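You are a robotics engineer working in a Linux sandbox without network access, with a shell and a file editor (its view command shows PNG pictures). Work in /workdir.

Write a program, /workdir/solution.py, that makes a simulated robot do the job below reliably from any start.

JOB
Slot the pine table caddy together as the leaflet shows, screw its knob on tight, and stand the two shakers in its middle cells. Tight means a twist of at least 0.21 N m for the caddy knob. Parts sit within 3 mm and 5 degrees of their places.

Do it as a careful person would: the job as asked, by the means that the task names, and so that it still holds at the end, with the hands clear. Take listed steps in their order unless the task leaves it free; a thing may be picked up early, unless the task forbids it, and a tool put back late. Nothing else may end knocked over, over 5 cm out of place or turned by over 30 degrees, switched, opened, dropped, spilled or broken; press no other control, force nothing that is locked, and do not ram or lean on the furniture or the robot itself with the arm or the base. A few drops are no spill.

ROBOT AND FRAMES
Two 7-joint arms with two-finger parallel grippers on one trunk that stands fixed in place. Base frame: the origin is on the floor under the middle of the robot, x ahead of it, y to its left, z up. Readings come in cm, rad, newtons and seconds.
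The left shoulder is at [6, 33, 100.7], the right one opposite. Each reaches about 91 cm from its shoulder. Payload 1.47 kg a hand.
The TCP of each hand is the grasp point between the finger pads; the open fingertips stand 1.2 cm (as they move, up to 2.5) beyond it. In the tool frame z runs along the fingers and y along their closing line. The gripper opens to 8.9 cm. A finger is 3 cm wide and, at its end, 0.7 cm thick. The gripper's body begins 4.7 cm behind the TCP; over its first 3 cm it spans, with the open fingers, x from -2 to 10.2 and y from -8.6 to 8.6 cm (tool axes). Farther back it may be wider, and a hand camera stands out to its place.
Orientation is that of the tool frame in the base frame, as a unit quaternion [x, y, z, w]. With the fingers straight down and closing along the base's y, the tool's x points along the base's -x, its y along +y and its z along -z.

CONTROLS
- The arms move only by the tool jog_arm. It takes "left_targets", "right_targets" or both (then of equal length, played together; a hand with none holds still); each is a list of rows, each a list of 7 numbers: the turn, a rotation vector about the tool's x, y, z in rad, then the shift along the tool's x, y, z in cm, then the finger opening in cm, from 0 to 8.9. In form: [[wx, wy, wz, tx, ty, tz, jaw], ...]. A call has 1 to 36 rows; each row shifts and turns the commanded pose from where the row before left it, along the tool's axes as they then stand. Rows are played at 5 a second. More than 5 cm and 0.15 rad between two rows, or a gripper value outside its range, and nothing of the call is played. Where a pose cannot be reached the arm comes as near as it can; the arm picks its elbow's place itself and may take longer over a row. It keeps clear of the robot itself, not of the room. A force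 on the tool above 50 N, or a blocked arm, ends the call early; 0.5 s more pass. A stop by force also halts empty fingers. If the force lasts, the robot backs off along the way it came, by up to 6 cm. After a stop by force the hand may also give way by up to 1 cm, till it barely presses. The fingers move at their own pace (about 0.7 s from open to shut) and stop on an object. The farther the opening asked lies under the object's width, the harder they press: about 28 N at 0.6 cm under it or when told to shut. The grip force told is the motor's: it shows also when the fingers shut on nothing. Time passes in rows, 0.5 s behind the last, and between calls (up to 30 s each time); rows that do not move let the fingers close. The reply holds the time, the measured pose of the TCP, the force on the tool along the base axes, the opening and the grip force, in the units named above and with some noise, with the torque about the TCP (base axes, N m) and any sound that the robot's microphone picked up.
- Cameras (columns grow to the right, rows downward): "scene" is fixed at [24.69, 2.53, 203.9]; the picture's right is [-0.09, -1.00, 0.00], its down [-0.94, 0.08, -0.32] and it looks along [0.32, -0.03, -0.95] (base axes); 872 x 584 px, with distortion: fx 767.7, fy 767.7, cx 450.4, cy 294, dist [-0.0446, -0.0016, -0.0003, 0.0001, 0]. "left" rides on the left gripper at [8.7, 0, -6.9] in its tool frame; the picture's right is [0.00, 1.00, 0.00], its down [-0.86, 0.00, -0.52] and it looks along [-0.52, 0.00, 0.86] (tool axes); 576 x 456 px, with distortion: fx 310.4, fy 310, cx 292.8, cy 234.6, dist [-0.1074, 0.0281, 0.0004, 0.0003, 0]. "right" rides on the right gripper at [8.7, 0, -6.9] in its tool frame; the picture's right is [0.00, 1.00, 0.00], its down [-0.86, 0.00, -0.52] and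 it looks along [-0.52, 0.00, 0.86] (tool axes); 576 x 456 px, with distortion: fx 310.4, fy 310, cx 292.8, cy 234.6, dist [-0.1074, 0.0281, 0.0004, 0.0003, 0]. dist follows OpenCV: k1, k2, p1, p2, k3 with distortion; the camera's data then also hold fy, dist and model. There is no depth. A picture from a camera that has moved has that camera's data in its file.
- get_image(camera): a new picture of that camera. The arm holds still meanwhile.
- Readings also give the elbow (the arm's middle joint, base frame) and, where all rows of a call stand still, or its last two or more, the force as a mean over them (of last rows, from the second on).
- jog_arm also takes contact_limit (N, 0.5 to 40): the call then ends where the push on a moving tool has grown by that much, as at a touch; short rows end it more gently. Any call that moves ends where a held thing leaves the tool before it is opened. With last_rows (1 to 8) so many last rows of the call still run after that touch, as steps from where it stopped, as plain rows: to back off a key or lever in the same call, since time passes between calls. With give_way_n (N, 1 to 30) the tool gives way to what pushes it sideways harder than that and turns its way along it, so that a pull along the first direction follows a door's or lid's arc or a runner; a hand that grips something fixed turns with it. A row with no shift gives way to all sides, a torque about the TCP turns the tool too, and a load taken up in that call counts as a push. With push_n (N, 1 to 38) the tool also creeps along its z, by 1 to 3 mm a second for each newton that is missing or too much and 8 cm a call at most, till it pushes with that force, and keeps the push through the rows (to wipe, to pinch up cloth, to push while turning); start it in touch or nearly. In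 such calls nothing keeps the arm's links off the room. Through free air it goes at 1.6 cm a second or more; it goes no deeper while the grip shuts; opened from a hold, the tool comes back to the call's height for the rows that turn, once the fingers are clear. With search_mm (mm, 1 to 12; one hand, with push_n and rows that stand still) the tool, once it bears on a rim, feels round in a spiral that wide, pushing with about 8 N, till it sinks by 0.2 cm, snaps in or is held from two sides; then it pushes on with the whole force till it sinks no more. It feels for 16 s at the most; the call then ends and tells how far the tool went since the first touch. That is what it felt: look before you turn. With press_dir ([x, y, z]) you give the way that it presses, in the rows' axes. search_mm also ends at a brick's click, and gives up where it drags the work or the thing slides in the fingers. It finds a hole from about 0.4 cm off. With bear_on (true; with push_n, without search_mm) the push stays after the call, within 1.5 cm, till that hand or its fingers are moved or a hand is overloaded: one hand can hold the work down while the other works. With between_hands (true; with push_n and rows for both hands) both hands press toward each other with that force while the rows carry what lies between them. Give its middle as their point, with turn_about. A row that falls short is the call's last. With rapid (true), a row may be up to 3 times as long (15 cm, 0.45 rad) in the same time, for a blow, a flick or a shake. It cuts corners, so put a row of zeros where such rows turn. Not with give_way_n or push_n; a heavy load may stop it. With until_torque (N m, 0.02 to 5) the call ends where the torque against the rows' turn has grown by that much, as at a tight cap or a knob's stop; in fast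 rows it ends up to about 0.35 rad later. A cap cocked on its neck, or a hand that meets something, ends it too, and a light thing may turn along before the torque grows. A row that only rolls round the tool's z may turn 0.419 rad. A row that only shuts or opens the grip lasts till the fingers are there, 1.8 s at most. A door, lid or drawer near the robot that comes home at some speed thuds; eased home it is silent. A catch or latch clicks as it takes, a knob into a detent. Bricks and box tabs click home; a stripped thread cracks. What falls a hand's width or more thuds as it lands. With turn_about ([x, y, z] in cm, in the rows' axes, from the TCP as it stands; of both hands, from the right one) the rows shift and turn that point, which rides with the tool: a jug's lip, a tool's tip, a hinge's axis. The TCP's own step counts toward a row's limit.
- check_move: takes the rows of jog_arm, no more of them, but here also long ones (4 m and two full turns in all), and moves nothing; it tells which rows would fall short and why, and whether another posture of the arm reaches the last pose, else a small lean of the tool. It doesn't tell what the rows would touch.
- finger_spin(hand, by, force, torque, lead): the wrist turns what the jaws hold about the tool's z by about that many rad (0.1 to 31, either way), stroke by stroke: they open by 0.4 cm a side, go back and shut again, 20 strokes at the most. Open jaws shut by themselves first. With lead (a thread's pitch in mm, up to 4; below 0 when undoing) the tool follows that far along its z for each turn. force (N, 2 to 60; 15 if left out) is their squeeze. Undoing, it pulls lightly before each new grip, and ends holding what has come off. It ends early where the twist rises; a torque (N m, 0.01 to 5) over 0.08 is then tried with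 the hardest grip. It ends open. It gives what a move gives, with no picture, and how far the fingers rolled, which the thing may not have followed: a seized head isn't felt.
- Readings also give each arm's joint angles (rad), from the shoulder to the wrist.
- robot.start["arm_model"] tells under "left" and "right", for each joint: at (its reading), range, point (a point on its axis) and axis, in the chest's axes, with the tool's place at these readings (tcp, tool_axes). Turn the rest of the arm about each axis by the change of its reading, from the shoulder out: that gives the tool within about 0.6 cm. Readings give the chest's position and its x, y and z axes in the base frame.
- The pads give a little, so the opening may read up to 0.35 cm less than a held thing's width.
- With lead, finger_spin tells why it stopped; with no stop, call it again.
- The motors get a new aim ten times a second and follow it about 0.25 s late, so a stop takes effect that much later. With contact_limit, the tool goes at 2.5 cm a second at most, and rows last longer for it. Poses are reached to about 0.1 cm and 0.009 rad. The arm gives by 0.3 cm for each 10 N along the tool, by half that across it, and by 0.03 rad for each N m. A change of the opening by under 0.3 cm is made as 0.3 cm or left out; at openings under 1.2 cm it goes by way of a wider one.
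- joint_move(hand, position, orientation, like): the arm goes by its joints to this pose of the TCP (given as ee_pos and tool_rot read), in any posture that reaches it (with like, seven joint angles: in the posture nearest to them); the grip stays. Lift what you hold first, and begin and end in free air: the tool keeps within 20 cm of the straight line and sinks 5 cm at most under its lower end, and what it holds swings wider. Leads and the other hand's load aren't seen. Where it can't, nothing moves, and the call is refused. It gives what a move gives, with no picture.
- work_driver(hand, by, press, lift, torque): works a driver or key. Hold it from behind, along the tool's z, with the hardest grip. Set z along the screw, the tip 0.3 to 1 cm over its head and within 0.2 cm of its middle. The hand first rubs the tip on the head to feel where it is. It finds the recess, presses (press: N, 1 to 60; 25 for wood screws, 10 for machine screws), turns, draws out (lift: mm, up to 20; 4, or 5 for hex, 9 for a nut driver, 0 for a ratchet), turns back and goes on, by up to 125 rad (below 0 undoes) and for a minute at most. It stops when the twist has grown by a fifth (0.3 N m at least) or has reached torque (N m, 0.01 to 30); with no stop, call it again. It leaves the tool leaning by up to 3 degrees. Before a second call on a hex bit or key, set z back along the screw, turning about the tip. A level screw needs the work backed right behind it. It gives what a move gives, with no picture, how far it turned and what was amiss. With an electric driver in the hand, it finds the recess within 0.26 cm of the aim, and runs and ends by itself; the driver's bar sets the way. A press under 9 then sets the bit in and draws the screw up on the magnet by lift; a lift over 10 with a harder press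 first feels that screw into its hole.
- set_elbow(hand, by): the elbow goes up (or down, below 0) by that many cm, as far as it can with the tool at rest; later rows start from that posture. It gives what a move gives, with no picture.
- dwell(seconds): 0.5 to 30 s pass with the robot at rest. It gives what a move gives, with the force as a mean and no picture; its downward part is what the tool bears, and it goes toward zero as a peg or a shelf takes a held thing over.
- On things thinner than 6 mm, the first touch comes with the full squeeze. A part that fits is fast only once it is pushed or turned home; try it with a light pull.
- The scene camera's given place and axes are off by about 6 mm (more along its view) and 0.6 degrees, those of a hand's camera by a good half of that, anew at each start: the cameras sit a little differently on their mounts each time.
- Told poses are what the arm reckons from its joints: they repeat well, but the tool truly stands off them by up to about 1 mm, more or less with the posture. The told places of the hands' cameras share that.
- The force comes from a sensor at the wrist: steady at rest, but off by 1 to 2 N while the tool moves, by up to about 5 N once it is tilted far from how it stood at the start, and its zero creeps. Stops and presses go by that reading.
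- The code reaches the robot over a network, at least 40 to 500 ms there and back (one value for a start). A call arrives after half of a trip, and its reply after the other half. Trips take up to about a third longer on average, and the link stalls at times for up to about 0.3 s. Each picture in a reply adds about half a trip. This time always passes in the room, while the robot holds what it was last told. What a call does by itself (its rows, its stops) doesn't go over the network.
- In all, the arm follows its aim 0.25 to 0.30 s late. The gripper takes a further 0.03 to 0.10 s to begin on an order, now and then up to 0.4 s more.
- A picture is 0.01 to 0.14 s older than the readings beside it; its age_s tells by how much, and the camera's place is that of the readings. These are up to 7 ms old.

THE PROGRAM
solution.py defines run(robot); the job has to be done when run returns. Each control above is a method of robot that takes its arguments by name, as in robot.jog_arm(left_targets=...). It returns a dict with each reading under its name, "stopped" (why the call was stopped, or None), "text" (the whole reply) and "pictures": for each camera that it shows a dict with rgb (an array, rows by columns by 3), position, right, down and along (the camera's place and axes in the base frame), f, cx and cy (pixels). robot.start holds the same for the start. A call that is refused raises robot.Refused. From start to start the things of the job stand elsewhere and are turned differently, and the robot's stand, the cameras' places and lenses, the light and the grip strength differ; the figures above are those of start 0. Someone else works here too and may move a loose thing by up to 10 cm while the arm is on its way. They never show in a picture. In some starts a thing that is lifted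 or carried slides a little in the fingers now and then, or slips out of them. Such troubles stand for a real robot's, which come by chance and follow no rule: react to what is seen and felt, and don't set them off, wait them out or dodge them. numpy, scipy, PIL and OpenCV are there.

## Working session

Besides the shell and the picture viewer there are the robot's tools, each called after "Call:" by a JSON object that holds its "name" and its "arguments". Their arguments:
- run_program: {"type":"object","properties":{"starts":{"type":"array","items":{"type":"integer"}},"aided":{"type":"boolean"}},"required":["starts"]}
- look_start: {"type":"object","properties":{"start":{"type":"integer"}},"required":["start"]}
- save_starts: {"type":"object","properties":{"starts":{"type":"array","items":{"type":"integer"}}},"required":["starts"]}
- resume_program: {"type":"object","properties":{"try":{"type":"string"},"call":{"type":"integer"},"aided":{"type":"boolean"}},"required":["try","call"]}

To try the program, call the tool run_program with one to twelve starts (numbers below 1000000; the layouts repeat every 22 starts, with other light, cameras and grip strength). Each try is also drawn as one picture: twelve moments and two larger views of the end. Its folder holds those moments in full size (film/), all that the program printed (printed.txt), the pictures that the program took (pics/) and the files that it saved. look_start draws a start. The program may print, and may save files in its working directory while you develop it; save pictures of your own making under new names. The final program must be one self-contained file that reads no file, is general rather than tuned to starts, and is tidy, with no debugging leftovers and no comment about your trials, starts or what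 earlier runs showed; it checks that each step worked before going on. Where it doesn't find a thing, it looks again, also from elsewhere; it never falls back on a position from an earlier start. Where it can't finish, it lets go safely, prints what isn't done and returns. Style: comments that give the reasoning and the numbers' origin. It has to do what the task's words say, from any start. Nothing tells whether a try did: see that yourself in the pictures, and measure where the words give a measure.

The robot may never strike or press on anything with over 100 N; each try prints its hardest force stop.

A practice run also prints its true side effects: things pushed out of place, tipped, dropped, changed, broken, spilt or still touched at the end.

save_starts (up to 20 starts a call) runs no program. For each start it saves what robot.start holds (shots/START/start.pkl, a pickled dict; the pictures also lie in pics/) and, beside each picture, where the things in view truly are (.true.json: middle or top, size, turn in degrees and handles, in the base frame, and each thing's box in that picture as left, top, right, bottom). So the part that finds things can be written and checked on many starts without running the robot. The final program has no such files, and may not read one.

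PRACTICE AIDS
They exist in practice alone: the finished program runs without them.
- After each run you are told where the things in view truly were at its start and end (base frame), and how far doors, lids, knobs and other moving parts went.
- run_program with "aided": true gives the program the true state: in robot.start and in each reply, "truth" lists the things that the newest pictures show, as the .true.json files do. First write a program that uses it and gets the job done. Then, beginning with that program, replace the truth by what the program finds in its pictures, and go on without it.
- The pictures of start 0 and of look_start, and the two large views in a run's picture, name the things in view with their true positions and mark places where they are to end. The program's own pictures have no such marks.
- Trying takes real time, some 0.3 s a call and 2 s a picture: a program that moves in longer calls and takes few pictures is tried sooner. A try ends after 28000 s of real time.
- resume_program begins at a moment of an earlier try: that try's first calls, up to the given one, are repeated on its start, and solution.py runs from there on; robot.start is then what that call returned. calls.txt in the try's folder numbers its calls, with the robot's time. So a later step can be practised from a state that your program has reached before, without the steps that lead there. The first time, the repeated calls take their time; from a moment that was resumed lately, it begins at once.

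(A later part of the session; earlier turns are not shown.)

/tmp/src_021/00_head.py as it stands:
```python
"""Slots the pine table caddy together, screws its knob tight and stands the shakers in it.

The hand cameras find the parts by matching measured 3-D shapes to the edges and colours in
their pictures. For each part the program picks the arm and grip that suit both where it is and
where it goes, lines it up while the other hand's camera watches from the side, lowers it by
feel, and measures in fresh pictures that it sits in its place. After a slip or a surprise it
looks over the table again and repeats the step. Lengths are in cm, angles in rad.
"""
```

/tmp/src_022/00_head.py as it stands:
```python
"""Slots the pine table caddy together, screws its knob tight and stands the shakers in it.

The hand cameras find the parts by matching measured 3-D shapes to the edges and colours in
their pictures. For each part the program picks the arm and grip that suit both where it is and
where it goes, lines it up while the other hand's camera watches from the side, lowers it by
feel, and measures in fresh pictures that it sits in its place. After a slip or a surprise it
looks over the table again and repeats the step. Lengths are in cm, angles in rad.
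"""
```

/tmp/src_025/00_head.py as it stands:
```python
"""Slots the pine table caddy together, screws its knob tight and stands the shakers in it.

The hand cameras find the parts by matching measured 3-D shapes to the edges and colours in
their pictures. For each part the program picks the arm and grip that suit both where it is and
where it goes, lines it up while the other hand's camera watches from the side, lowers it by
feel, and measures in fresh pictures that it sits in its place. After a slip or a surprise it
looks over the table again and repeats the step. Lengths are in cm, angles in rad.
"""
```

```bash
cd /workdir; cat dev/surv.py; cat dev/survs.py; cat dev/ed.py; cat /tmp/surv1.txt | head -150
```

```text
"""exec this: pic(run,name), mk(run,k,mounts) = the k-th survey's views from a run's pics/, show(scene,mounts)"""
exec(open('/workdir/src/00_head.py').read()); exec(open('/workdir/dev/replay.py').read()); load()
import json
def pic(run,name):
    d=json.load(open(f'/workdir/runs/{run}/pics/{name}.json')); d['rgb']=cv2.imread(f'/workdir/runs/{run}/pics/{name}.png')[...,::-1]
    cam=Frame(d['position'],np.array([d[k] for k in ('right','down','along')]).T)
    mount=Frame(CAMERA,np.array([[0,1,0],[-.856,0,-.5169],[-.5169,0,.856]]).T); tool=cam@mount.inverse()
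    return View(d,Frame(),[Body('hand',hand_shapes(8.9),tool.t,tool.R)])
def survey_pics(run,k):
    names=sorted(f[:-4] for f in os.listdir(f'/workdir/runs/{run}/pics') if f.endswith('png') and not f.startswith('000'))
    return names[10*k:10*k+10]
def mk(run,k,mounts):
    vs=[]
    for n in survey_pics(run,k):
        v=pic(run,n); v.mount=mounts[n[4]]; vs.append(v)
    return vs
def show(s,mounts):
    for root in (s.floor,s.long_rack,s.short_rack): print('    ',root.name,root.t,'%.1f'%(heading(root.R[:,0])/DEG),' '.join('%.2f'%s.scores[b][0] for b in s.family(root)))
    print('     mat %.2f'%s.scores[s.mat][0],s.mat.t,[np.r_[m.t,rotvec(m.R)/DEG] for m in mounts.values()])
"""python dev/survs.py RUN[:k] ...: the survey's vision on a run's pictures, against the layout's truth"""
exec(open('/workdir/dev/surv.py').read())
for a in sys.argv[1:]:
    run,k=(a+':0').split(':')[:2]; n=int(run.split('start')[1])%22
    T=json.load(open(f'/workdir/shots/{n}/pics/000_scene.true.json')); T=T if isinstance(T,list) else T['things']
    mounts={'l':Frame(),'r':Frame()}; s=Scene(); views=mk(run,int(k),mounts); t0=time.process_time()
    def err(b,name): return min(norm((b.middle()-t['centre'])[:2]) for t in T if t['name']==name)
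    def errs(): return '%.1f %.1f %.1f'%(err(s.floor,'caddy floor'),err(s.middle_rail,'middle rail'),max(err(b,'cross board') for b in s.cross_boards))
    out=[a]
    if not s.find_mat(views[:2]): print(a,'no mat'); continue
    r=[s.find(b,views[:2]) for b in (s.floor,s.long_rack,s.short_rack)]; out.append('find '+' '.join('%.2f'%x for x in r)+' err '+errs())
    if not all(r): print(*out); continue
    for i in range(3):
        m0=[m.t.copy() for m in mounts.values()]; sc=s.calibrate(views); d=max(norm(m.t-x) for m,x in zip(mounts.values(),m0))
        out.append('| '+' '.join('%.2f'%x for x in sc.values())+' z%.2f d%.2f'%(s.floor.t[2],d))
        if d<0.1: break
    print(*out,'err',errs(),'cpu%.0f'%(time.process_time()-t0),flush=True)
def sub(f,a,b,n=1):
    s=open(f).read(); assert s.count(a)>=1,('missing',f,a); assert n!=1 or s.count(a)==1,('many',f,a,s.count(a)); open(f,'w').write(s.replace(a,b))
def cut(f,a,b,new):
    s=open(f).read(); assert s.count(a)==1,('cut',f,a,s.count(a)); i=s.index(a); j=s.index(b,i+1) if b else len(s); open(f,'w').write(s[:i]+new+s[j:])
G,P,V,S,A,C,H,J=['/workdir/src/'+x for x in ('10_geometry.py','20_parts.py','30_vision.py','40_scene.py','50_arm.py','60_crew.py','70_handling.py','80_job.py')]; M='/workdir/dev/mock.py'
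025_start107:1 find 0.82 0.68 0.69 err 0.2 0.3 0.1 | 0.82 0.65 0.67 z74.69 d0.37 | 0.82 0.65 0.67 z74.69 d0.01 err 0.0 0.1 0.0 cpu17
020_start88 find 0.73 0.73 0.72 err 0.5 0.3 0.9 | 0.83 0.37 0.72 z74.72 d0.70 | 0.83 0.37 0.72 z74.75 d0.04 err 0.0 0.0 0.1 cpu17
020_start89 find 0.58 0.59 0.67 err 1.5 1.3 1.3 | 0.82 0.71 0.68 z74.84 d0.75 | 0.82 0.71 0.68 z74.85 d0.01 err 0.1 0.1 0.1 cpu13
025_start107:2 find 0.78 0.71 0.68 err 0.4 0.5 0.3 | 0.82 0.67 0.67 z74.72 d0.35 | 0.82 0.67 0.67 z74.72 d0.00 err 0.0 0.1 0.1 cpu14
021_start100 find 0.76 0.68 0.56 err 0.4 0.3 0.8 | 0.83 0.40 0.67 z74.82 d1.23 | 0.83 0.41 0.67 z74.83 d0.02 err 0.0 0.1 0.0 cpu12
025_start103:1 find 0.62 0.36 0.74 err 0.7 17.5 0.8 | 0.79 0.08 0.70 z74.64 d0.39 | 0.79 0.11 0.70 z74.66 d0.08 err 0.1 17.4 0.1 cpu13
021_start101 find 0.80 0.64 0.67 err 0.3 0.2 0.6 | 0.80 0.66 0.64 z74.76 d0.37 | 0.80 0.66 0.64 z74.76 d0.00 err 0.0 0.1 0.1 cpu15
021_start90 find 0.69 0.64 0.70 err 0.3 0.3 0.9 | 0.84 0.68 0.67 z74.66 d0.34 | 0.84 0.68 0.67 z74.66 d0.00 err 0.0 0.0 0.2 cpu15
025_start103:2 find 0.68 0.00 0.53 err 0.2 72.1 0.7
025_start104:1 find 0.00 0.50 0.65 err 73.8 4.0 2.5
019_start66 find 0.77 0.62 0.62 err 0.1 0.4 0.6 | 0.82 0.66 0.34 z74.76 d0.39 | 0.82 0.66 0.34 z74.76 d0.00 err 0.0 0.1 0.7 cpu16
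021_start91 find 0.79 0.66 0.64 err 0.3 0.1 0.3 | 0.81 0.68 0.67 z74.75 d0.69 | 0.81 0.69 0.67 z74.75 d0.00 err 0.0 0.1 0.1 cpu15
019_start67 find 0.60 0.61 0.70 err 1.4 1.2 1.7 | 0.85 0.73 0.71 z74.75 d0.53 | 0.85 0.73 0.71 z74.75 d0.00 err 0.1 0.1 0.1 cpu16
021_start92 find 0.77 0.67 0.70 err 0.5 0.4 0.7 | 0.74 0.65 0.39 z74.83 d0.95 | 0.75 0.64 0.66 z74.83 d0.05 err 0.1 0.1 0.1 cpu15
019_start68 find 0.78 0.71 0.71 err 0.2 0.4 0.4 | 0.83 0.72 0.64 z74.72 d0.74 | 0.83 0.72 0.64 z74.72 d0.00 err 0.1 0.0 0.2 cpu13
019_start69 find 0.73 0.61 0.70 err 0.5 0.6 0.7 | 0.82 0.71 0.70 z74.77 d0.41 | 0.82 0.71 0.70 z74.77 d0.00 err 0.1 0.1 0.1 cpu14
021_start93 find 0.67 0.72 0.57 err 0.3 0.2 0.7 | 0.87 0.72 0.40 z74.71 d0.33 | 0.87 0.72 0.61 z74.76 d0.10 err 0.1 0.1 0.2 cpu16
021_start94 find 0.79 0.66 0.71 err 0.2 0.3 0.6 | 0.80 0.69 0.73 z74.83 d0.51 | 0.80 0.69 0.73 z74.83 d0.00 err 0.1 0.1 0.1 cpu11
019_start70 find 0.59 0.53 0.65 err 0.8 0.4 0.8 | 0.86 0.70 0.73 z74.67 d0.57 | 0.86 0.70 0.73 z74.64 d0.04 err 0.1 0.0 0.2 cpu14
021_start95 find 0.74 0.59 0.68 err 0.6 0.7 0.5 | 0.83 0.69 0.67 z74.76 d0.50 | 0.83 0.69 0.67 z74.77 d0.00 err 0.1 0.1 0.1 cpu15
019_start71 find 0.50 0.68 0.42 err 2.2 2.1 1.8 | 0.67 0.71 0.22 z74.87 d0.37 | 0.85 0.73 0.46 z74.72 d0.48 | 0.85 0.73 0.44 z74.70 d0.01 err 0.0 0.1 1.3 cpu18
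021_start96 find 0.65 0.63 0.68 err 0.7 0.6 0.7 | 0.80 0.72 0.66 z74.70 d0.61 | 0.80 0.72 0.66 z74.72 d0.03 err 0.1 0.1 0.2 cpu11
019_start72 find 0.83 0.58 0.72 err 0.5 0.5 0.9 | 0.82 0.63 0.72 z74.66 d0.47 | 0.82 0.63 0.72 z74.66 d0.01 err 0.1 0.1 0.1 cpu11
021_start97 find 0.80 0.72 0.63 err 0.3 0.4 0.4 | 0.88 0.73 0.73 z74.89 d0.69 | 0.88 0.73 0.73 z74.89 d0.00 err 0.1 0.1 0.1 cpu11
019_start73 find 0.72 0.62 0.69 err 0.7 0.6 0.7 | 0.81 0.63 0.65 z74.63 d0.52 | 0.81 0.63 0.65 z74.63 d0.00 err 0.1 0.1 0.2 cpu11
021_start98 find 0.65 0.68 0.67 err 0.4 0.6 0.4 | 0.84 0.69 0.72 z74.72 d0.30 | 0.84 0.69 0.72 z74.75 d0.06 err 0.1 0.0 0.1 cpu12
019_start74 find 0.65 0.58 0.68 err 1.2 1.4 1.3 | 0.84 0.74 0.63 z74.64 d1.00 | 0.84 0.74 0.63 z74.66 d0.02 err 0.0 0.0 0.1 cpu12
021_start99 find 0.85 0.73 0.76 err 0.3 0.2 0.6 | 0.86 0.71 0.73 z74.80 d0.99 | 0.86 0.71 0.73 z74.79 d0.00 err 0.1 0.0 0.1 cpu16
019_start75 find 0.72 0.69 0.59 err 0.3 0.2 0.3 | 0.79 0.70 0.70 z74.83 d0.52 | 0.79 0.70 0.70 z74.84 d0.00 err 0.1 0.0 0.1 cpu18
025_start102 find 0.75 0.60 0.69 err 0.6 0.7 0.4 | 0.80 0.62 0.67 z74.71 d0.61 | 0.80 0.62 0.66 z74.71 d0.00 err 0.0 0.1 0.1 cpu15
019_start76 find 0.64 0.69 0.59 err 0.1 0.5 0.8 | 0.83 0.35 0.71 z74.75 d0.29 | 0.83 0.35 0.72 z74.79 d0.07 err 0.1 0.1 0.2 cpu17
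025_start103 find 0.58 0.55 0.73 err 1.0 1.9 1.4 | 0.66 0.31 0.59 z73.94 d0.94 | 0.81 0.37 0.69 z74.63 d0.76 | 0.81 0.37 0.69 z74.66 d0.05 err 0.1 0.1 0.1 cpu19
019_start77 find 0.85 0.66 0.71 err 0.1 0.2 0.6 | 0.83 0.69 0.68 z74.70 d0.29 | 0.83 0.69 0.70 z74.70 d0.00 err 0.0 0.1 0.2 cpu16
020_start78 find 0.54 0.61 0.52 err 0.3 0.5 0.7 | 0.84 0.37 0.71 z74.81 d0.58 | 0.83 0.37 0.71 z74.75 d0.08 err 0.0 0.0 0.1 cpu12
025_start104 find 0.81 0.68 0.73 err 0.2 0.2 0.8 | 0.42 0.71 0.74 z74.52 d0.97 | 0.43 0.71 0.75 z74.49 d0.11 | 0.43 0.71 0.75 z74.50 d0.00 err 0.2 0.2 0.1 cpu16
025_start105 find 0.54 0.64 0.70 err 0.8 1.1 1.0 | 0.85 0.74 0.76 z74.76 d0.76 | 0.85 0.74 0.75 z74.76 d0.01 err 0.1 0.1 0.1 cpu11
020_start79 find 0.79 0.67 0.74 err 0.7 0.6 0.9 | 0.86 0.72 0.74 z74.80 d0.59 | 0.86 0.72 0.75 z74.80 d0.02 err 0.1 0.1 0.1 cpu12
020_start80 find 0.78 0.63 0.72 err 0.4 0.4 0.3 | 0.81 0.67 0.68 z74.60 d0.59 | 0.81 0.67 0.68 z74.60 d0.01 err 0.1 0.2 0.1 cpu12
025_start106 find 0.00 0.70 0.61 err 65.4 1.0 1.0
025_start107 find 0.81 0.68 0.69 err 0.3 0.5 0.4 | 0.81 0.66 0.66 z74.71 d0.37 | 0.81 0.66 0.67 z74.71 d0.00 err 0.0 0.1 0.0 cpu16
025_start108 find 0.70 0.54 0.71 err 0.4 0.7 0.5 | 0.83 0.61 0.62 z74.75 d0.59 | 0.83 0.62 0.62 z74.75 d0.00 err 0.1 0.1 0.1 cpu14
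020_start81 find 0.70 0.00 0.72 err 0.6 72.8 0.7
020_start82 find 0.81 0.65 0.73 err 0.2 0.5 0.4 | 0.81 0.67 0.75 z74.66 d0.24 | 0.81 0.67 0.75 z74.66 d0.00 err 0.1 0.0 0.1 cpu18
025_start109 find 0.80 0.67 0.69 err 0.3 0.5 0.6 | 0.80 0.69 0.64 z74.68 d0.60 | 0.80 0.69 0.64 z74.68 d0.00 err 0.0 0.0 0.1 cpu11
025_start110 find 0.78 0.63 0.68 err 0.3 0.4 0.3 | 0.86 0.68 0.66 z74.77 d0.40 | 0.86 0.68 0.66 z74.77 d0.00 err 0.0 0.0 0.1 cpu14
020_start83 find 0.00 0.57 0.61 err 76.2 1.1 2.4
020_start84 find 0.00 0.67 0.62 err 65.4 0.3 0.5
020_start85 find 0.77 0.67 0.64 err 0.1 0.2 0.2 | 0.75 0.66 0.63 z74.78 d0.55 | 0.75 0.66 0.63 z74.78 d0.01 err 0.1 0.1 0.1 cpu12
025_start111 find 0.61 0.61 0.69 err 1.3 1.2 1.4 | 0.84 0.71 0.68 z74.71 d0.39 | 0.85 0.71 0.68 z74.73 d0.02 err 0.0 0.0 0.1 cpu16
020_start86 find 0.82 0.69 0.72 err 0.5 0.5 0.5 | 0.83 0.74 0.72 z74.68 d0.84 | 0.83 0.74 0.71 z74.69 d0.00 err 0.1 0.1 0.1 cpu15
025_start112 find 0.82 0.69 0.70 err 0.2 0.1 0.4 | 0.82 0.70 0.68 z74.62 d0.67 | 0.82 0.70 0.68 z74.62 d0.00 err 0.1 0.0 0.0 cpu16
020_start87 find 0.80 0.68 0.75 err 0.4 0.4 0.6 | 0.85 0.73 0.74 z74.77 d0.50 | 0.85 0.73 0.74 z74.78 d0.00 err 0.0 0.2 0.1 cpu15
025_start113 find 0.76 0.65 0.67 err 0.6 0.5 0.7 | 0.86 0.71 0.65 z74.77 d0.31 | 0.86 0.71 0.65 z74.77 d0.00 err 0.0 0.1 0.1 cpu12
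```

```bash
cd /workdir; cat src/30_vision.py
```

```text
# ---------------------------------------------------------------- pictures

def sample(image, uv):
    """The image's values at sub-pixel places."""
    flat = uv.reshape(-1, 2).astype(np.float32)
    grid = np.pad(flat, ((0, -len(flat) % 256 + 256), (0, 0))).reshape(-1, 256, 2)
    values = cv2.remap(image, grid, None, cv2.INTER_LINEAR, borderMode=cv2.BORDER_REPLICATE)
    return values.reshape(-1, *image.shape[2:])[:len(flat)].reshape(uv.shape[:-1] + image.shape[2:])


def ramp(x, x0, x1):
    return np.clip((x - x0) / (x1 - x0), 0, 1)


def chroma(rgb):
    """Log ratios red/green and blue/green, which shadows hardly change."""
    log = np.log(cv2.GaussianBlur(rgb.astype(np.float32), (0, 0), 0.8) + 8)
    return log[..., 0] - log[..., 1], log[..., 2] - log[..., 1]


def white_balance(rgb):
    """Channel gains that bring the green cutting board to its usual colour."""
    u, v = chroma(rgb)
    green = (u < -0.08) & (v < -0.03) & (rgb[..., 1] > 50)
    if green.mean() < 0.02:
        return np.ones(3, np.float32)
    return (vec(125, 155, 132) / np.median(rgb[green], 0)).astype(np.float32)


def classify(rgb):
    """Soft colour classes. Typical (u, v): cutting board (-.21, -.16), pine (.16...6, -.4...-.7),
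    brass (.3, -1.35), the knob's wood (.6, -.47), steel, salt and racks (0, 0)."""
    u, v = chroma(rgb)
    bright = cv2.GaussianBlur(rgb.max(2).astype(np.float32), (0, 0), 0.8)
    grey = ramp(u, -0.17, -0.11) * ramp(u - 0.5 * v, 0.32, 0.2)
    return {"green": ramp(u, -0.07, -0.13) * ramp(v, 0.03, -0.03),
            "wood": ramp(u - 0.5 * v, 0.1, 0.25),
            "brass": ramp(-v - 1.2 * u, 0.3, 0.65),
            "red": ramp(u + 0.5 * v, 0.1, 0.26) * ramp(bright, 200, 150),
            "grey": grey,
            "spice": np.maximum(grey, ramp(bright, 110, 70)),
            "dark": ramp(bright, 110, 70)}


class View:
    """A picture with its camera: told pose, then the mount's error, then the arm's."""

    def __init__(self, picture, mount=None, blockers=()):
        self.rgb = np.asarray(picture["rgb"]).astype(np.float32)
        self.size = vec(self.rgb.shape[1], self.rgb.shape[0])
        self.focal = vec(picture["f"], picture.get("fy", picture["f"]))
        self.centre = vec(picture["cx"], picture["cy"])
        self.dist = np.array(picture.get("dist", np.zeros(5)), float)
        u, _, v = np.linalg.svd(np.array([picture[k] for k in ("right", "down", "along")]).T)
        self.told = Frame(picture["position"], u @ v)
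        self.mount, self.slack = mount or Frame(), Frame()
        self.blockers = list(blockers)
        self.gain, self._colours = white_balance(self.rgb), None
        smooth = cv2.GaussianBlur(self.rgb, (0, 0), 0.7)
        self.gx = cv2.Sobel(smooth, cv2.CV_32F, 1, 0, scale=1 / 8)
        self.gy = cv2.Sobel(smooth, cv2.CV_32F, 0, 1, scale=1 / 8)
        self.light = cv2.GaussianBlur(self.rgb.max(2), (0, 0), 4) + 30

    def colours(self):
        """How well each pixel fits each colour, from 0 to 1."""
        if self._colours is None:
            self._colours = classify(self.rgb * self.gain)
        return self._colours

    def camera(self):
        return self.told @ self.mount @ self.slack

    def project(self, points):
        p = self.camera().into(points)
        z = np.maximum(p[..., 2], 1e-3)
        x, y = np.clip(p[..., 0] / z, -2, 2), np.clip(p[..., 1] / z, -2, 2)
        k1, k2, p1, p2, k3 = self.dist
        r = x * x + y * y
        g = 1 + r * (k1 + r * (k2 + r * k3))
        bent = np.stack([x * g + 2 * p1 * x * y + p2 * (r + 2 * x * x),
                         y * g + p1 * (r + 2 * y * y) + 2 * p2 * x * y], -1)
        return bent * self.focal + self.centre

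    def shows(self, points, bodies=(), border=4):
        """Whether each point is in the picture and hidden by no body and no hand."""
        uv = self.project(points)
        seen = ((uv > border) & (uv < self.size - 1 - border)).all(-1)
        seen &= self.camera().into(points)[:, 2] > 2
        for body in [*self.blockers, *bodies]:
            if seen.any():
                seen[seen] = ~body.hides(self.camera().t, points[seen])
        return seen


# ---------------------------------------------------------------- fitting edges

class Edges:
    """The visible edge points of some bodies in one view, and the picture across them."""

    def __init__(self, view, bodies, others, span):
        self.view, self.bodies = view, bodies
        eye = view.camera().t
        points, tangents = zip(*(body.edges(eye) for body in bodies))
        own = np.vstack([body.world().into(p) for body, p in zip(bodies, points)])
        owner = np.repeat(np.arange(len(bodies)), list(map(len, points)))
        points, tangents = np.vstack(points), np.vstack(tangents)
        uv = view.project(points)
        way = (view.project(points + 0.01 * tangents) - uv) / 0.01
        scale = view.focal[0] / norm(points - eye, axis=1)
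        keep = norm(way, axis=1) > 0.3 * scale     # not seen end on
        keep[keep] = view.shows(points[keep], list(dict.fromkeys([*bodies, *others])))
        keep[keep] = self._alone(uv[keep], unit(way[keep]), scale[keep])
        self.own, self.owner = own[keep], owner[keep]
        self.uv, self.tangents = uv[keep], tangents[keep]
        way = unit(way[keep])
        self.normal = way[:, ::-1] * [1, -1]
        self.steps = np.arange(-span, span + 0.1, 0.5)
        self._scan(way)

    @staticmethod
    def _alone(uv, way, scale):
        """Parallel edges 0.6 to 2.5 px apart blur into one and would bias the fit."""
        alone = np.ones(len(uv), bool)
        if len(uv):
            radius = 0.25 * min(scale.max(), 30) + 2.5
            i, j = cKDTree(uv).query_pairs(radius, output_type="ndarray").T
            d = uv[j] - uv[i]
            across = np.abs(d[:, 0] * way[i, 1] - d[:, 1] * way[i, 0])
            clash = ((np.abs((way[i] * way[j]).sum(1)) > 0.97) & (across > 0.6) & (across < 2.5)
                     & (np.abs((d * way[i]).sum(1)) < 0.26 * scale[i]))
            alone[i[clash]] = alone[j[clash]] = False
        return alone

    def _scan(self, way):
        view, n = self.view, self.normal
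        line = self.uv[:, None] + self.steps[:, None] * n[:, None]
        gx, gy = (sum(sample(g, line + s * way[:, None]) for s in (-1, 1)) / 2
                  for g in (view.gx, view.gy))
        across = norm(gx * n[:, None, :1] + gy * n[:, None, 1:], axis=2)
        along = norm(gx * way[:, None, :1] + gy * way[:, None, 1:], axis=2)
        contrast = np.maximum(across - along, 0) / sample(view.light, line)
        # Saturating, so a faint edge of wood on wood counts nearly as much as a bright one.
        self.strength = contrast ** 2 / (contrast ** 2 + 0.03 ** 2)
        a, b, c = across[:, :-2], across[:, 1:-1], across[:, 2:]
        self.peak_strength = np.where((b > a) & (b >= c), self.strength[:, 1:-1], 0)
        vertex = np.clip((a - c) / np.minimum(a - 2 * b + c, -1e-6), -1, 1)     # of a parabola
        self.peak_at = self.steps[1:-1] + 0.25 * vertex

    def points(self):
        points = np.zeros_like(self.own)
        for i, body in enumerate(self.bodies):
            points[self.owner == i] = body.world().out(self.own[self.owner == i])
        return points

    def shift(self, points):
        """How far each edge point has moved across its edge since the scan (px)."""
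        return ((self.view.project(points) - self.uv) * self.normal).sum(1)

    def slopes(self, frames):
        """The shifts, and their derivatives by a nudge of each frame (6 columns a frame)."""
        view, points = self.view, self.points()
        shift = self.shift(points)
        g = np.stack([(self.shift(points + 0.01 * e) - shift) / 0.01 for e in np.eye(3)], 1)
        J = np.zeros((len(points), 6 * len(frames)))
        for k, frame in enumerate(frames):
            if frame is view.slack or frame is view.mount:
                pose, moves = view.camera(), -np.ones(len(points))
            else:
                riders = [i for i, b in enumerate(self.bodies) if frame in b.chain()]
                pose, moves = frame.world(), np.isin(self.owner, riders)
            if moves.any():
                turn = np.cross(points - pose.out(frame.pivot), g)
                J[:, 6 * k:6 * k + 6] = moves[:, None] * np.c_[g @ pose.R, turn @ pose.R]
        return shift, J

    def match(self, shift, blur):
        """Each point's soft match among the peaks near it: its miss (px) and its weight."""
        miss = self.peak_at - shift[:, None]
        w = self.peak_strength * np.exp(-0.5 * (miss / blur) ** 2)
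        total = w.sum(1)
        return (w * miss).sum(1) / (total + 1e-9), total / (total + 0.25)

    def agreement(self):
        """Each point's edge strength where the model puts it, from 0 to 1."""
        miss = self.peak_at - self.shift(self.points())[:, None]
        return (self.peak_strength * np.exp(-0.5 * (miss / 1.0) ** 2)).max(1, initial=0)


def sweep(views, bodies, others, frame, ranges, span=16):
    """Try a grid of nudges of one frame and keep the best; ranges: {axis: (half width, step)}."""
    axes = list(ranges)
    grids = [np.arange(-round(w / s), round(w / s) + 1) * s for w, s in ranges.values()]
    tries = np.array(list(itertools.product(*grids)))
    score = np.zeros(len(tries))
    for view in views:
        edges = Edges(view, bodies, others, span)
        shift, J = edges.slopes([frame])
        used = np.flatnonzero(np.abs(J).sum(1) > 0)
        if not len(used):
            continue
        used = used[::1 + len(used) // 500]
        ridge = cv2.GaussianBlur(edges.peak_strength[used].astype(np.float32), (13, 1), 2.0)
        ridge = np.pad(ridge, ((0, 0), (1, 1)))
        at = (shift[used] + tries @ J[used][:, axes].T - edges.steps[0]) * 2
        at = np.clip(np.rint(at), 0, ridge.shape[1] - 1).astype(int)
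        score += ridge[np.arange(len(used)), at].sum(1)
    d = np.zeros(6)
    d[axes] = tries[np.argmax(score - 1e-6 * np.abs(tries).sum(1))]
    frame.nudge(d)


def fit(views, bodies, others, free, blurs=(2.5, 1.5, 0.8), expected=None):
    """Adjust frames till the bodies' edges lie on the pictures' edges.

    free: {frame: six standard deviations (cm, rad) of its place and turn; 0 holds it}. A frame
    is drawn toward `expected[frame]`, else toward where it stood; a camera's error toward none.
    Returns {body: (mean agreement, number of points seen)}.
    """
    frames = list(free)
    sigma = np.concatenate([free[f] for f in frames] or [[]])
    active = sigma > 0
    cameras = [f for v in views for f in (v.mount, v.slack)]
    homes = [Frame() if f in cameras else Frame(f.t, f.R) for f in frames]
    homes = [(expected or {}).get(f, h) for f, h in zip(frames, homes)]
    for blur in blurs:
        scans = [Edges(v, bodies, others, 2.5 * blur + 2) for v in views]
        for _ in range(4 if frames else 0):
            off = np.concatenate([f.offset_from(h) for f, h in zip(frames, homes)])
            A, b = np.diag(sigma[active] ** -2.0), -off[active] / sigma[active] ** 2
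            for edges in scans:
                shift, J = edges.slopes(frames)
                miss, w = edges.match(shift, blur)
                # Neighbouring points share their errors, so each counts as good to about 1 px.
                J = J[:, active]
                A, b = A + J.T @ (w[:, None] * J), b + J.T @ (w * miss)
            step = np.zeros(len(sigma))
            step[active] = np.linalg.solve(A, b)
            for frame, d in zip(frames, step.reshape(-1, 6)):
                frame.nudge(d)
    owner = np.concatenate([e.owner for e in scans])
    agree = np.concatenate([e.agreement() for e in scans])
    return {body: (agree[owner == i].sum() / max(1, (owner == i).sum()), int((owner == i).sum()))
            for i, body in enumerate(bodies)}


def colour_match(views, body, others, unseen=0.0):
    """How well the body's colours show where it is believed to be. The worst patch counts most,
    but not alone, since metal takes on the colour of what it mirrors."""
    pose, scores = body.world(), []
    for colour, points, normals in body.patches:
        points, values = pose.out(points), []
        for view in views:
            p = points[(unit(view.camera().t - points) * (normals @ pose.R.T)).sum(1) > 0.35]
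            p = p[view.shows(p, [b for b in others if b is not body])]
            values += list(sample(view.colours()[colour], view.project(p)))
        if len(values) >= 4:
            scores.append(np.mean(values))
    return (2 * min(scores) + max(scores)) / 3 if scores else unseen


# ---------------------------------------------------------------- searching the table

class Plan:
    """A view redrawn from straight above, for any height, over the room the arms can reach.
    Edges that known things account for are dimmed, so that what is new stands out."""

    CELL, BINS = 0.2, 12
    X, Y = np.arange(30, 105, CELL), np.arange(-80, 80, CELL)
    MARGIN = 76     # cells; no template reaches farther than 15 cm from its middle

    def __init__(self, view, known=(), dimmed=0.3):
        self.view, self.eye, self.dimmed = view, view.camera().t, dimmed
        self.levels, self.maps = {}, {}
        edges = [body.edges(self.eye) for body in known] + [np.zeros((2, 0, 3))]
        points, tangents = map(np.vstack, zip(*edges))
        seen = view.shows(points, known)
        self.old = points[seen], tangents[seen]

    def level(self, z):
        """For each cell at this height: its pixel, and whether the picture shows it."""
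        if z not in self.levels:
            grid = np.stack(np.broadcast_arrays(self.X[2::5, None], self.Y[None, 2::5], z), -1)
            seen = self.view.shows(grid.reshape(-1, 3), border=0).reshape(grid.shape[:2])
            uv, seen = (cv2.resize(m.astype(np.float32), None, fx=5, fy=5)
                        for m in (self.view.project(grid), seen))
            self.levels[z] = uv, seen > 0.9
        return self.levels[z]

    def warp(self, image, z):
        return cv2.remap(image, self.level(z)[0], None, cv2.INTER_LINEAR)

    def slide(self, points, heights):
        """The points moved along their lines of sight to other heights."""
        ray = points - self.eye
        return self.eye + ray * (heights - self.eye[2]) / ray[..., 2:]

    def cells(self, z, points, tangents):
        """Where edge points show at a height: the number of their direction, and their cell."""
        flat = self.slide(points, z)
        way = heading(self.slide(points + 0.01 * tangents, z) - flat)
        i, j = (np.clip(np.rint((flat[..., k] - axis[0]) / self.CELL).astype(int), 0, len(axis) - 1)
                for k, axis in enumerate((self.X, self.Y)))
        return np.rint(way * self.BINS / np.pi).astype(int) % self.BINS, i, j

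    def explained(self, z):
        """For each direction, the cells in which a known thing has such an edge."""
        points, tangents = self.old
        cells = np.zeros((self.BINS, len(self.X), len(self.Y)), np.uint8)
        for step in (-0.15, 0.15):
            k, i, j = self.cells(z, points + step * tangents, tangents)
            cells[(k + [[-1], [0], [1]]) % self.BINS, i, j] = 1
        return np.array([cv2.dilate(layer, np.ones((5, 5))) for layer in cells]) > 0

    def colour(self, z, name):
        """A colour class, from 0 to 255."""
        if (z, name) not in self.maps:
            values = self.warp(self.view.colours()[name], z)
            self.maps[z, name] = (255 * values * self.level(z)[1]).astype(np.uint8)
        return self.maps[z, name]

    def edges(self, z):
        """For each direction, the edges that run that way, from 0 to 255."""
        if z not in self.maps:
            image = cv2.GaussianBlur(self.warp(self.view.rgb, z), (0, 0), 0.6)
            light = (self.warp(self.view.light, z) + 1) ** 2
            gy, gx = (cv2.Sobel(image, cv2.CV_32F, *d, scale=1 / 8) for d in ((1, 0), (0, 1)))
            xx, xy, yy = ((a * b) @ np.ones(3, np.float32) / light
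                          for a, b in ((gx, gx), (gx, gy), (gy, gy)))
            scale, layers = 255 * self.level(z)[1] / (xx + yy + 0.05 ** 2), []
            for k, old in enumerate(self.explained(z)):
                c, s = (float(f(k * np.pi / self.BINS)) for f in (np.cos, np.sin))
                along = np.maximum(c * c * xx + 2 * c * s * xy + s * s * yy, 0)
                layer = np.maximum(xx + yy - 6 * along, 0) * scale.astype(np.float32)
                layer = cv2.blur(layer, (3, 3))
                layer[old] *= self.dimmed
                layers.append(layer.astype(np.uint8))
            self.maps[z] = np.array(layers)
        return self.maps[z]

    def strength(self, z, points, tangents):
        """How well each set of edge points shows, from 0 to 1."""
        return self.edges(z)[self.cells(z, points, tangents)].mean(-1) / 255

    def search(self, marks, yaws, count):
        """The best places for a template, as (score, Frame)."""
        m = self.MARGIN
        rows, cols = len(self.X) - m, len(self.Y) - m
        best = best_yaw = np.zeros(((rows - m + 1) // 2, (cols - m + 1) // 2), np.float32)
        for yaw in yaws:
            total, R = np.zeros_like(best), spin(yaw)
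            for point, what, weight in marks:
                i, j = np.rint((R @ point)[:2] / self.CELL).astype(int)
                z = round(point[2] * 2) / 2
                layer = (self.colour(z, what) if isinstance(what, str) else
                         self.edges(z)[int(round((what + yaw) * self.BINS / np.pi)) % self.BINS])
                total += np.float32(weight / 255) * layer[m + i:rows + i:2, m + j:cols + j:2]
            best, best_yaw = np.maximum(best, total), np.where(total > best, yaw, best_yaw)
        found = []
        for _ in range(count):
            i, j = np.unravel_index(np.argmax(best), best.shape)
            place = Frame((self.X[m + 2 * i], self.Y[m + 2 * j], 0), spin(best_yaw[i, j]))
            found.append((best[i, j], place))
            best[max(i - 5, 0):i + 6, max(j - 5, 0):j + 6] = 0
        return found


class Blend(Plan):
    """The plans of several views laid over each other. Only what truly is at a height shows at
    the same place in all of them."""

    def __init__(self, views, known):
        self.plans, self.maps = [Plan(view, known) for view in views], {}

    def mean(self, layer, *key):
        if key not in self.maps:
            total = sum(layer(plan, *key).astype(np.float32) for plan in self.plans)
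            count = sum(plan.level(key[0])[1].astype(np.float32) for plan in self.plans)
            self.maps[key] = (total / np.maximum(count, 2)).astype(np.uint8)
            for plan in self.plans:     # their own maps would only fill the memory
                plan.levels, plan.maps = {}, {}
        return self.maps[key]

    def colour(self, z, name):
        return self.mean(Plan.colour, z, name)

    def edges(self, z):
        return self.mean(Plan.edges, z)


def template(bodies):
    """How bodies that stand about the origin look from above, as marks (point, what, weight):
    `what` is a colour or an edge's direction. Edges weigh 1 in all, colours 0.4."""
    eye, colours, points, tangents = vec(0, 0, 5000), [], [], []
    for body in bodies:
        pose = body.world()
        for shape in body.shapes:
            p, t = shape.edges(pose.into(eye))
            p, t = pose.out(p), t @ pose.R.T
            keep = (np.abs(t[:, 2]) < 0.8) & ~np.any([b.hides(eye, p) for b in bodies], 0)
            if isinstance(shape, Prism) and abs(pose.R[2]).max() > 0.999:
                keep &= p[:, 2] > p[:, 2].max() - 0.3   # only a face's upper edge always shows
            points.append(p[keep])
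            tangents.append(t[keep])
        for colour, p, normals in body.patches:
            p = pose.out(p)[(normals @ pose.R.T)[:, 2] > 0.5]
            p = p[:: 1 + len(p) // 14]
            colours += [(q, colour, 1 / len(p)) for q in p]
    total = sum(weight for _, _, weight in colours)
    points, tangents = np.vstack(points), np.vstack(tangents)
    used = np.random.default_rng(0).permutation(len(points))[:110]
    return ([(q, colour, 0.4 * weight / total) for q, colour, weight in colours]
            + [(points[i], heading(tangents[i]), 1 / len(used)) for i in used])


def straight_edges(plans, z, heights, allowed):
    """Straight edges in space, 11 cm long, that all plans show at height z: the best first, each
    as a Frame with x along it. An edge from one plan is slid along its lines of sight to suit
    the other plans."""
    xs, found = np.linspace(-5.5, 5.5, 23), []
    pairs = np.array([p for p in itertools.product(heights, heights) if abs(p[0] - p[1]) < 8])
    for own in plans:
        marks = [(vec(x, 0, z), 0.0, 1 / len(xs)) for x in xs]
        for _, place in own.search(marks, np.arange(0, np.pi, 2 * DEG), 80):
            ends = own.slide(place.out([(xs[0], 0, z), (xs[-1], 0, z)]), pairs[..., None])
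            middle, span = ends.mean(1), ends[:, 1] - ends[:, 0]
            points = middle[:, None] + xs[:, None] / 11 * span[:, None]
            scores = sum(plan.strength(z, points, span[:, None]) for plan in plans)
            scores = scores * allowed(middle)
            best = np.argmax(scores)
            found.append((scores[best], Frame(middle[best], swing(EX, unit(span[best])))))
    edges = []
    for score, edge in sorted(found, key=lambda hit: -hit[0]):
        ends = edge.out([-4 * EX, 4 * EX])
        if score and all(np.any(np.abs(e.into(ends)) > (12, 0.6, 1.0)) for e in edges):
            edges.append(edge)
    return edges


def board_along(edge, board, plans, z):
    """The best pose for a board that has this as a long edge of one face, as (score, pose)."""
    shape, (_, half, height) = board.shapes[0], board.high
    face = np.flatnonzero(shape.points[:, 1] > half - 0.01)[::3]
    shifts, best = np.arange(-8, 8.1, 0.3)[:, None] * EX, (-1, None)
    rims = TAB * (board.shapes is SIDE_RAIL), height
    for rim, roll in itertools.product(rims, range(0, 360, 12)):
        plane = edge @ Frame(R=rot(EX * roll * DEG)) @ Frame(-rim * EZ)
        points = plane.out(shape.points[face] * [1, 0, 1] + shifts[:, None])
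        facing = np.array([unit(plan.eye - edge.t) @ plane.R[:, 1] for plan in plans])
        weights = np.minimum(np.abs(facing) / 0.4, 1)       # a face seen edge on tells nothing
        scores = sum(w * plan.strength(z, points, shape.tangents[face] @ plane.R.T)
                     for w, plan in zip(weights, plans)) / (weights.sum() + 0.5)
        if scores.max() > best[0]:
            behind = -np.sign(facing.sum()) * half * EY
            best = scores.max(), plane @ Frame(shifts[np.argmax(scores)] + behind)
    return best
```

```bash
cd /workdir; cat src/10_geometry.py | sed -n 1,352p
```

```text
import collections
import contextlib
import functools
import itertools

import cv2
import numpy as np
from scipy.spatial import cKDTree
from scipy.spatial.distance import cdist
from scipy.spatial.transform import Rotation

EX, EY, EZ = np.eye(3)
DEG = np.pi / 180
norm = np.linalg.norm


class Trouble(Exception):
    """A step did not work out; the text says what was seen or felt."""


# ---------------------------------------------------------------- poses

def vec(*v):
    return np.array(v, float)


def unit(v):
    return v / np.maximum(norm(v, axis=-1, keepdims=True), 1e-12)


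def rot(w):
    """Rotation matrix of a rotation vector."""
    return cv2.Rodrigues(np.array(w, float))[0]


def rotvec(R):
    return Rotation.from_matrix(R).as_rotvec()


def spin(yaw):
    return rot(EZ * yaw)


def wrap(angle, period=2 * np.pi):
    return (angle + period / 2) % period - period / 2


def dot(a, b):
    return (a * b).sum(-1)


def square_to(v, axis):
    """The direction of the part of v that is square to an axis."""
    return unit(v - axis * dot(v, axis)[..., None])


def heading(v):
    return np.arctan2(v[..., 1], v[..., 0])


def angle_about(axis, a, b):
    return np.arctan2(dot(axis, np.cross(a, b)), dot(a, b))


def angle_between(a, b):
    return np.arctan2(norm(np.cross(a, b)), np.dot(a, b))


def swing(a, b):
    """The smallest rotation that takes direction a to direction b."""
    return rot(unit(np.cross(a, b)) * angle_between(a, b))


def tool_axes(yaw, tilt=0.0):
    """Fingers down, camera toward `yaw`, then the fingers swung by `tilt` toward `yaw`."""
    return spin(yaw) @ rot(-EY * tilt) @ np.diag([1.0, -1.0, -1.0])


class Frame:
    """A rigid pose, given in its parent's axes (the base frame if it has none)."""

    pivot = np.zeros(3)     # the point, in its own axes, about which it is turned

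    def __init__(self, t=(0, 0, 0), R=np.eye(3), parent=None):
        self.t, self.R, self.parent = np.array(t, float), np.array(R, float), parent

    def __matmul__(self, other):
        return Frame(self.t + self.R @ other.t, self.R @ other.R)

    def inverse(self):
        return Frame(-self.R.T @ self.t, self.R.T)

    def world(self):
        return self.parent.world() @ self if self.parent else Frame(self.t, self.R)

    def chain(self):
        return [self] + (self.parent.chain() if self.parent else [])

    def put(self, pose, parent=None):
        """Take the given base-frame pose, and from now on ride with `parent`."""
        own = parent.world().inverse() @ pose if parent else pose
        self.t, self.R, self.parent = own.t.copy(), own.R.copy(), parent

    def nudge(self, d):
        """Shift by d[:3] and turn by d[3:], both in the frame's own axes."""
        pivot = self.out(self.pivot + d[:3])
        self.R = self.R @ rot(d[3:])
        self.t = pivot - self.R @ self.pivot

    def moved(self, d):
        return Frame(self.t + d, self.R)

    def toward(self, other, s):
        """The pose a share s of the way to the other."""
        return Frame(self.t + s * (other.t - self.t), self.R @ rot(s * rotvec(self.R.T @ other.R)))

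    def apart(self, other):
        """Distance and angle to another pose."""
        cosine = (np.trace(self.R.T @ other.R) - 1) / 2
        return norm(other.t - self.t), np.arccos(np.clip(cosine, -1, 1))

    def offset_from(self, other):
        """The nudge that takes the other pose to this one."""
        return np.r_[other.into(self.out(self.pivot)) - self.pivot, rotvec(other.R.T @ self.R)]

    def out(self, p):
        return np.asarray(p) @ self.R.T + self.t

    def into(self, p):
        return (np.asarray(p) - self.t) @ self.R

    def carry(self, balls):
        """Balls (x, y, z, radius) given in this frame, in the parent's axes."""
        return np.c_[self.out(balls[:, :3]), balls[:, 3]]


def poses_of(frames):
    """The frames' poses as they are now, for `put_back`."""
    return [(frame, frame.t.copy(), frame.R.copy()) for frame in frames]


def put_back(poses):
    for frame, t, R in poses:
        frame.t, frame.R = t.copy(), R.copy()


def turns(pose, count):
    """The pose turned about the vertical through its origin, in equal steps."""
    return [Frame(pose.t, spin(2 * np.pi * k / count) @ pose.R, pose.parent) for k in range(count)]


def stack(poses):
    """Many poses as one Frame of arrays, for reckoning with all of them at once."""
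    return Frame([p.t for p in poses], [p.R for p in poses])


# ---------------------------------------------------------------- shapes

def rectangle(x0, x1, y0, y1):
    return [(x0, y0), (x1, y0), (x1, y1), (x0, y1)]


def circle(n):
    """Points all round the unit circle."""
    angles = np.arange(n) * 2 * np.pi / n
    return np.c_[np.cos(angles), np.sin(angles)]


def along_line(a, b, spacing, trim=0.0):
    """Evenly spread points from a to b, kept `trim` from the ends, and their direction."""
    length = norm(b - a)
    n = max(1, int(round((length - 2 * trim) / spacing)))
    s = (np.arange(n) + 0.5) / n * max(length - 2 * trim, 0) + min(trim, length / 2)
    d = (b - a) / length
    return a + s[:, None] * d, np.tile(d, (n, 1))


def box_distance(box, points):
    """Distance to a thing's bounding box, below zero inside."""
    d = np.maximum(box.low - points, points - box.high)
    return norm(np.maximum(d, 0), axis=-1) + np.minimum(d.max(-1), 0)


class Prism:
    """An outline drawn out from `lo` to `hi` along one axis.

    `pieces` are convex outlines that together fill it; they give the solid. `holes` are
    outlines cut into the `hi` face.
    """

    def __init__(self, outline, axis, lo, hi, pieces=None, holes=()):
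        self.axis, lines = axis, []
        for loop, levels in [(outline, (lo, hi))] + [(h, (hi,)) for h in holes]:
            for a, b in zip(loop, loop[1:] + loop[:1]):
                lines += [(self._point(a, w), self._point(b, w)) for w in levels]
                if len(levels) == 2:
                    lines.append((self._point(a, lo), self._point(a, hi)))
        # Short edges get closer samples: notches alone fix a board along its length.
        samples = [along_line(a, b, 0.2 if norm(b - a) < 3.5 else 0.5, 0.12)
                   for a, b in lines]
        self.points, self.tangents = (np.vstack(s) for s in zip(*samples))
        self.solids = [self._planes(np.array(p, float), lo, hi) for p in pieces or [outline]]
        corners = np.array([self._point(p, w) for p in outline for w in (lo, hi)])
        self.low, self.high = corners.min(0), corners.max(0)
        _, kept = np.unique(np.rint(self.points / 0.8), axis=0, return_index=True)
        self.balls = np.c_[self.points[kept], np.zeros(len(kept))]

    def _point(self, p, w):
        return np.insert(np.array(p, float), self.axis, w)

    def _planes(self, loop, lo, hi):
        side = np.roll(loop, -1, 0) - loop
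        normal = unit(side[:, ::-1] * [1, -1])
        normal *= np.sign(((loop - loop.mean(0)) * normal).sum(1))[:, None]
        up = np.eye(3)[self.axis]
        return (np.vstack([np.insert(normal, self.axis, 0, axis=1), up, -up]),
                np.r_[(normal * loop).sum(1), hi, -lo])

    def edges(self, _eye):
        return self.points, self.tangents

    def hides(self, eye, points):
        """Whether the solid lies between the eye and each point."""
        hidden = np.zeros(len(points), bool)
        for normals, offsets in self.solids:
            # The solid is shrunk by 0.15 mm so that it doesn't hide its own edges.
            room = offsets - 0.015 - normals @ eye
            rate = (points - eye) @ normals.T
            s = room / np.where(np.abs(rate) < 1e-9, 1e-9, rate)
            enter = np.where(rate <= -1e-9, s, 0).max(1)
            leave = np.where(rate > -1e-9, s, 1).min(1)
            hidden |= enter < leave
        return hidden

    def distance(self, points):
        return box_distance(self, points)


def block(x0, x1, y0, y1, z0, z1):
    return Prism(rectangle(x0, x1, y0, y1), 2, z0, z1)


class Turned:
    """A body of revolution about z: (height, radius) pairs, and rings that show as edges."""

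    def __init__(self, profile, rings=()):
        self.h, self.r = np.array(profile, float).T
        self.rings = rings
        self.low = vec(-self.r.max(), -self.r.max(), self.h[0])
        self.high = vec(self.r.max(), self.r.max(), self.h[-1])
        h = np.linspace(self.h[0] + 0.6 * self.r[0], self.h[-1] - 0.6 * self.r[-1], 8)
        self.balls = np.c_[0 * h, 0 * h, h, self.radius(h)]

    def radius(self, h):
        return np.interp(h, self.h, self.r)

    def band(self, h0, h1):
        """Points all round between two heights, with their outward directions."""
        h = np.repeat(np.linspace(h0, h1, 5), 16)
        out = np.tile(np.c_[circle(16), np.zeros(16)], (5, 1))
        slope = (self.radius(h + 0.04) - self.radius(h - 0.04)) / 0.08
        return (out * self.radius(h)[:, None] + EZ * h[:, None], unit(out - EZ * slope[:, None]))

    def edges(self, eye):
        points, tangents = [np.zeros((0, 3))], [np.zeros((0, 3))]
        slopes = np.diff(self.r) / np.diff(self.h)
        bends = [(h, r, below, above) for h, r, below, above
                 in zip(self.h[1:], self.r[1:], slopes, slopes[1:]) if below > above + 0.1]
        for h, r, *sides in [*self.rings, *(b for b in bends if b[:2] not in self.rings)]:
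            ring = circle(max(10, int(r * 28)))
            if sides:   # a bend shows as an outline where one of its sides faces away
                below, above = (ring @ eye[:2] > r + slope * (eye[2] - h) for slope in sides)
                ring = ring[below != above]
            points.append(np.c_[r * ring, np.full(len(ring), h)])
            tangents.append(np.c_[-ring[:, 1], ring[:, 0], np.zeros(len(ring))])
        # Between the bends, the outline is where the line of sight grazes the surface.
        h = np.arange(self.h[0] + 0.1, self.h[-1], 0.2)
        r, slope = self.radius(h), (self.radius(h + 0.04) - self.radius(h - 0.04)) / 0.08
        c = (r + slope * (eye[2] - h)) / max(np.hypot(*eye[:2]), 1e-6)
        h, r, slope, c = (v[np.abs(c) < 0.95] for v in (h, r, slope, c))
        for side in (1, -1):
            a = heading(eye) + side * np.arccos(c)
            p = np.c_[r * np.cos(a), r * np.sin(a), h]
            points.append(p)
            tangents.append(unit(np.cross(np.c_[np.cos(a), np.sin(a), -slope], p - eye)))
        return np.vstack(points), np.vstack(tangents)

    def hides(self, eye, points):
        # Test each ray where it is nearest to the axis, and in slices along the axis.
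        d = points - eye
        levels = np.linspace(self.h[0] + 0.05, self.h[-1] - 0.05, 24)
        nearest = -(d[:, :2] @ eye[:2]) / np.maximum((d[:, :2] ** 2).sum(1), 1e-9)
        s = np.c_[nearest, (levels - eye[2]) / np.where(np.abs(d[:, 2:]) < 1e-6, 1e-6, d[:, 2:])]
        p = eye + np.clip(s, 0, 1)[..., None] * d[:, None]
        return (self.distance(p) < -0.04).any(1)

    def distance(self, points):
        h = points[..., 2]
        side = np.hypot(points[..., 0], points[..., 1]) - self.radius(h)
        end = np.maximum(self.h[0] - h, h - self.h[-1])
        return (np.hypot(np.maximum(side, 0), np.maximum(end, 0))
                + np.minimum(np.maximum(side, end), 0))


class Body(Frame):
    """A thing in the room: its shapes and where it is believed to be."""

    def __init__(self, name, shapes, t=(0, 0, 0), R=np.eye(3), parent=None, patches=()):
        super().__init__(t, R, parent)
        self.name, self.shapes = name, shapes
        self.patches = patches      # (colour, points, normals) on its surface
        self.low = np.min([s.low for s in shapes], 0)
        self.high = np.max([s.high for s in shapes], 0)
        self.pivot = (shapes[0].low + shapes[0].high) / 2
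        self.balls = np.vstack([s.balls for s in shapes])   # its rough form, for keeping clear
        self.home = None            # where it belongs in the thing that it rides with
        self.play = np.zeros(6)     # how far it can move about there
        self.tipped = False         # whether it may rest at a slant

    def middle(self):
        return self.world().out(self.pivot)

    def top(self):
        return (self.world().carry(self.balls) @ vec(0, 0, 1, 1)).max()

    def edges(self, eye):
        """Points on its edges and outlines, with their directions, in the base frame."""
        pose = self.world()
        points, tangents = map(np.vstack, zip(*(s.edges(pose.into(eye)) for s in self.shapes)))
        return pose.out(points), tangents @ pose.R.T

    def hides(self, eye, points):
        pose = self.world()
        eye, points = pose.into(eye), pose.into(points)
        # Only rays that pass through the bounding box need the exact test.
        d = points - eye
        d = np.where(np.abs(d) < 1e-9, 1e-9, d)
        a, b = (self.low - eye) / d, (self.high - eye) / d
        near = np.maximum(np.minimum(a, b).max(1), 0) < np.minimum(np.maximum(a, b).min(1), 1)
        hidden = np.zeros(len(points), bool)
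        if near.any():
            hidden[near] = np.any([s.hides(eye, points[near]) for s in self.shapes], 0)
        return hidden

    def distance(self, points):
        """Distance to the body; beyond 8 cm only that to its bounding box."""
        points = self.world().into(points)
        distance = box_distance(self, points)
        near = distance < 8
        if near.any():
            distance[near] = np.min([s.distance(points[near]) for s in self.shapes], 0)
        return distance
```

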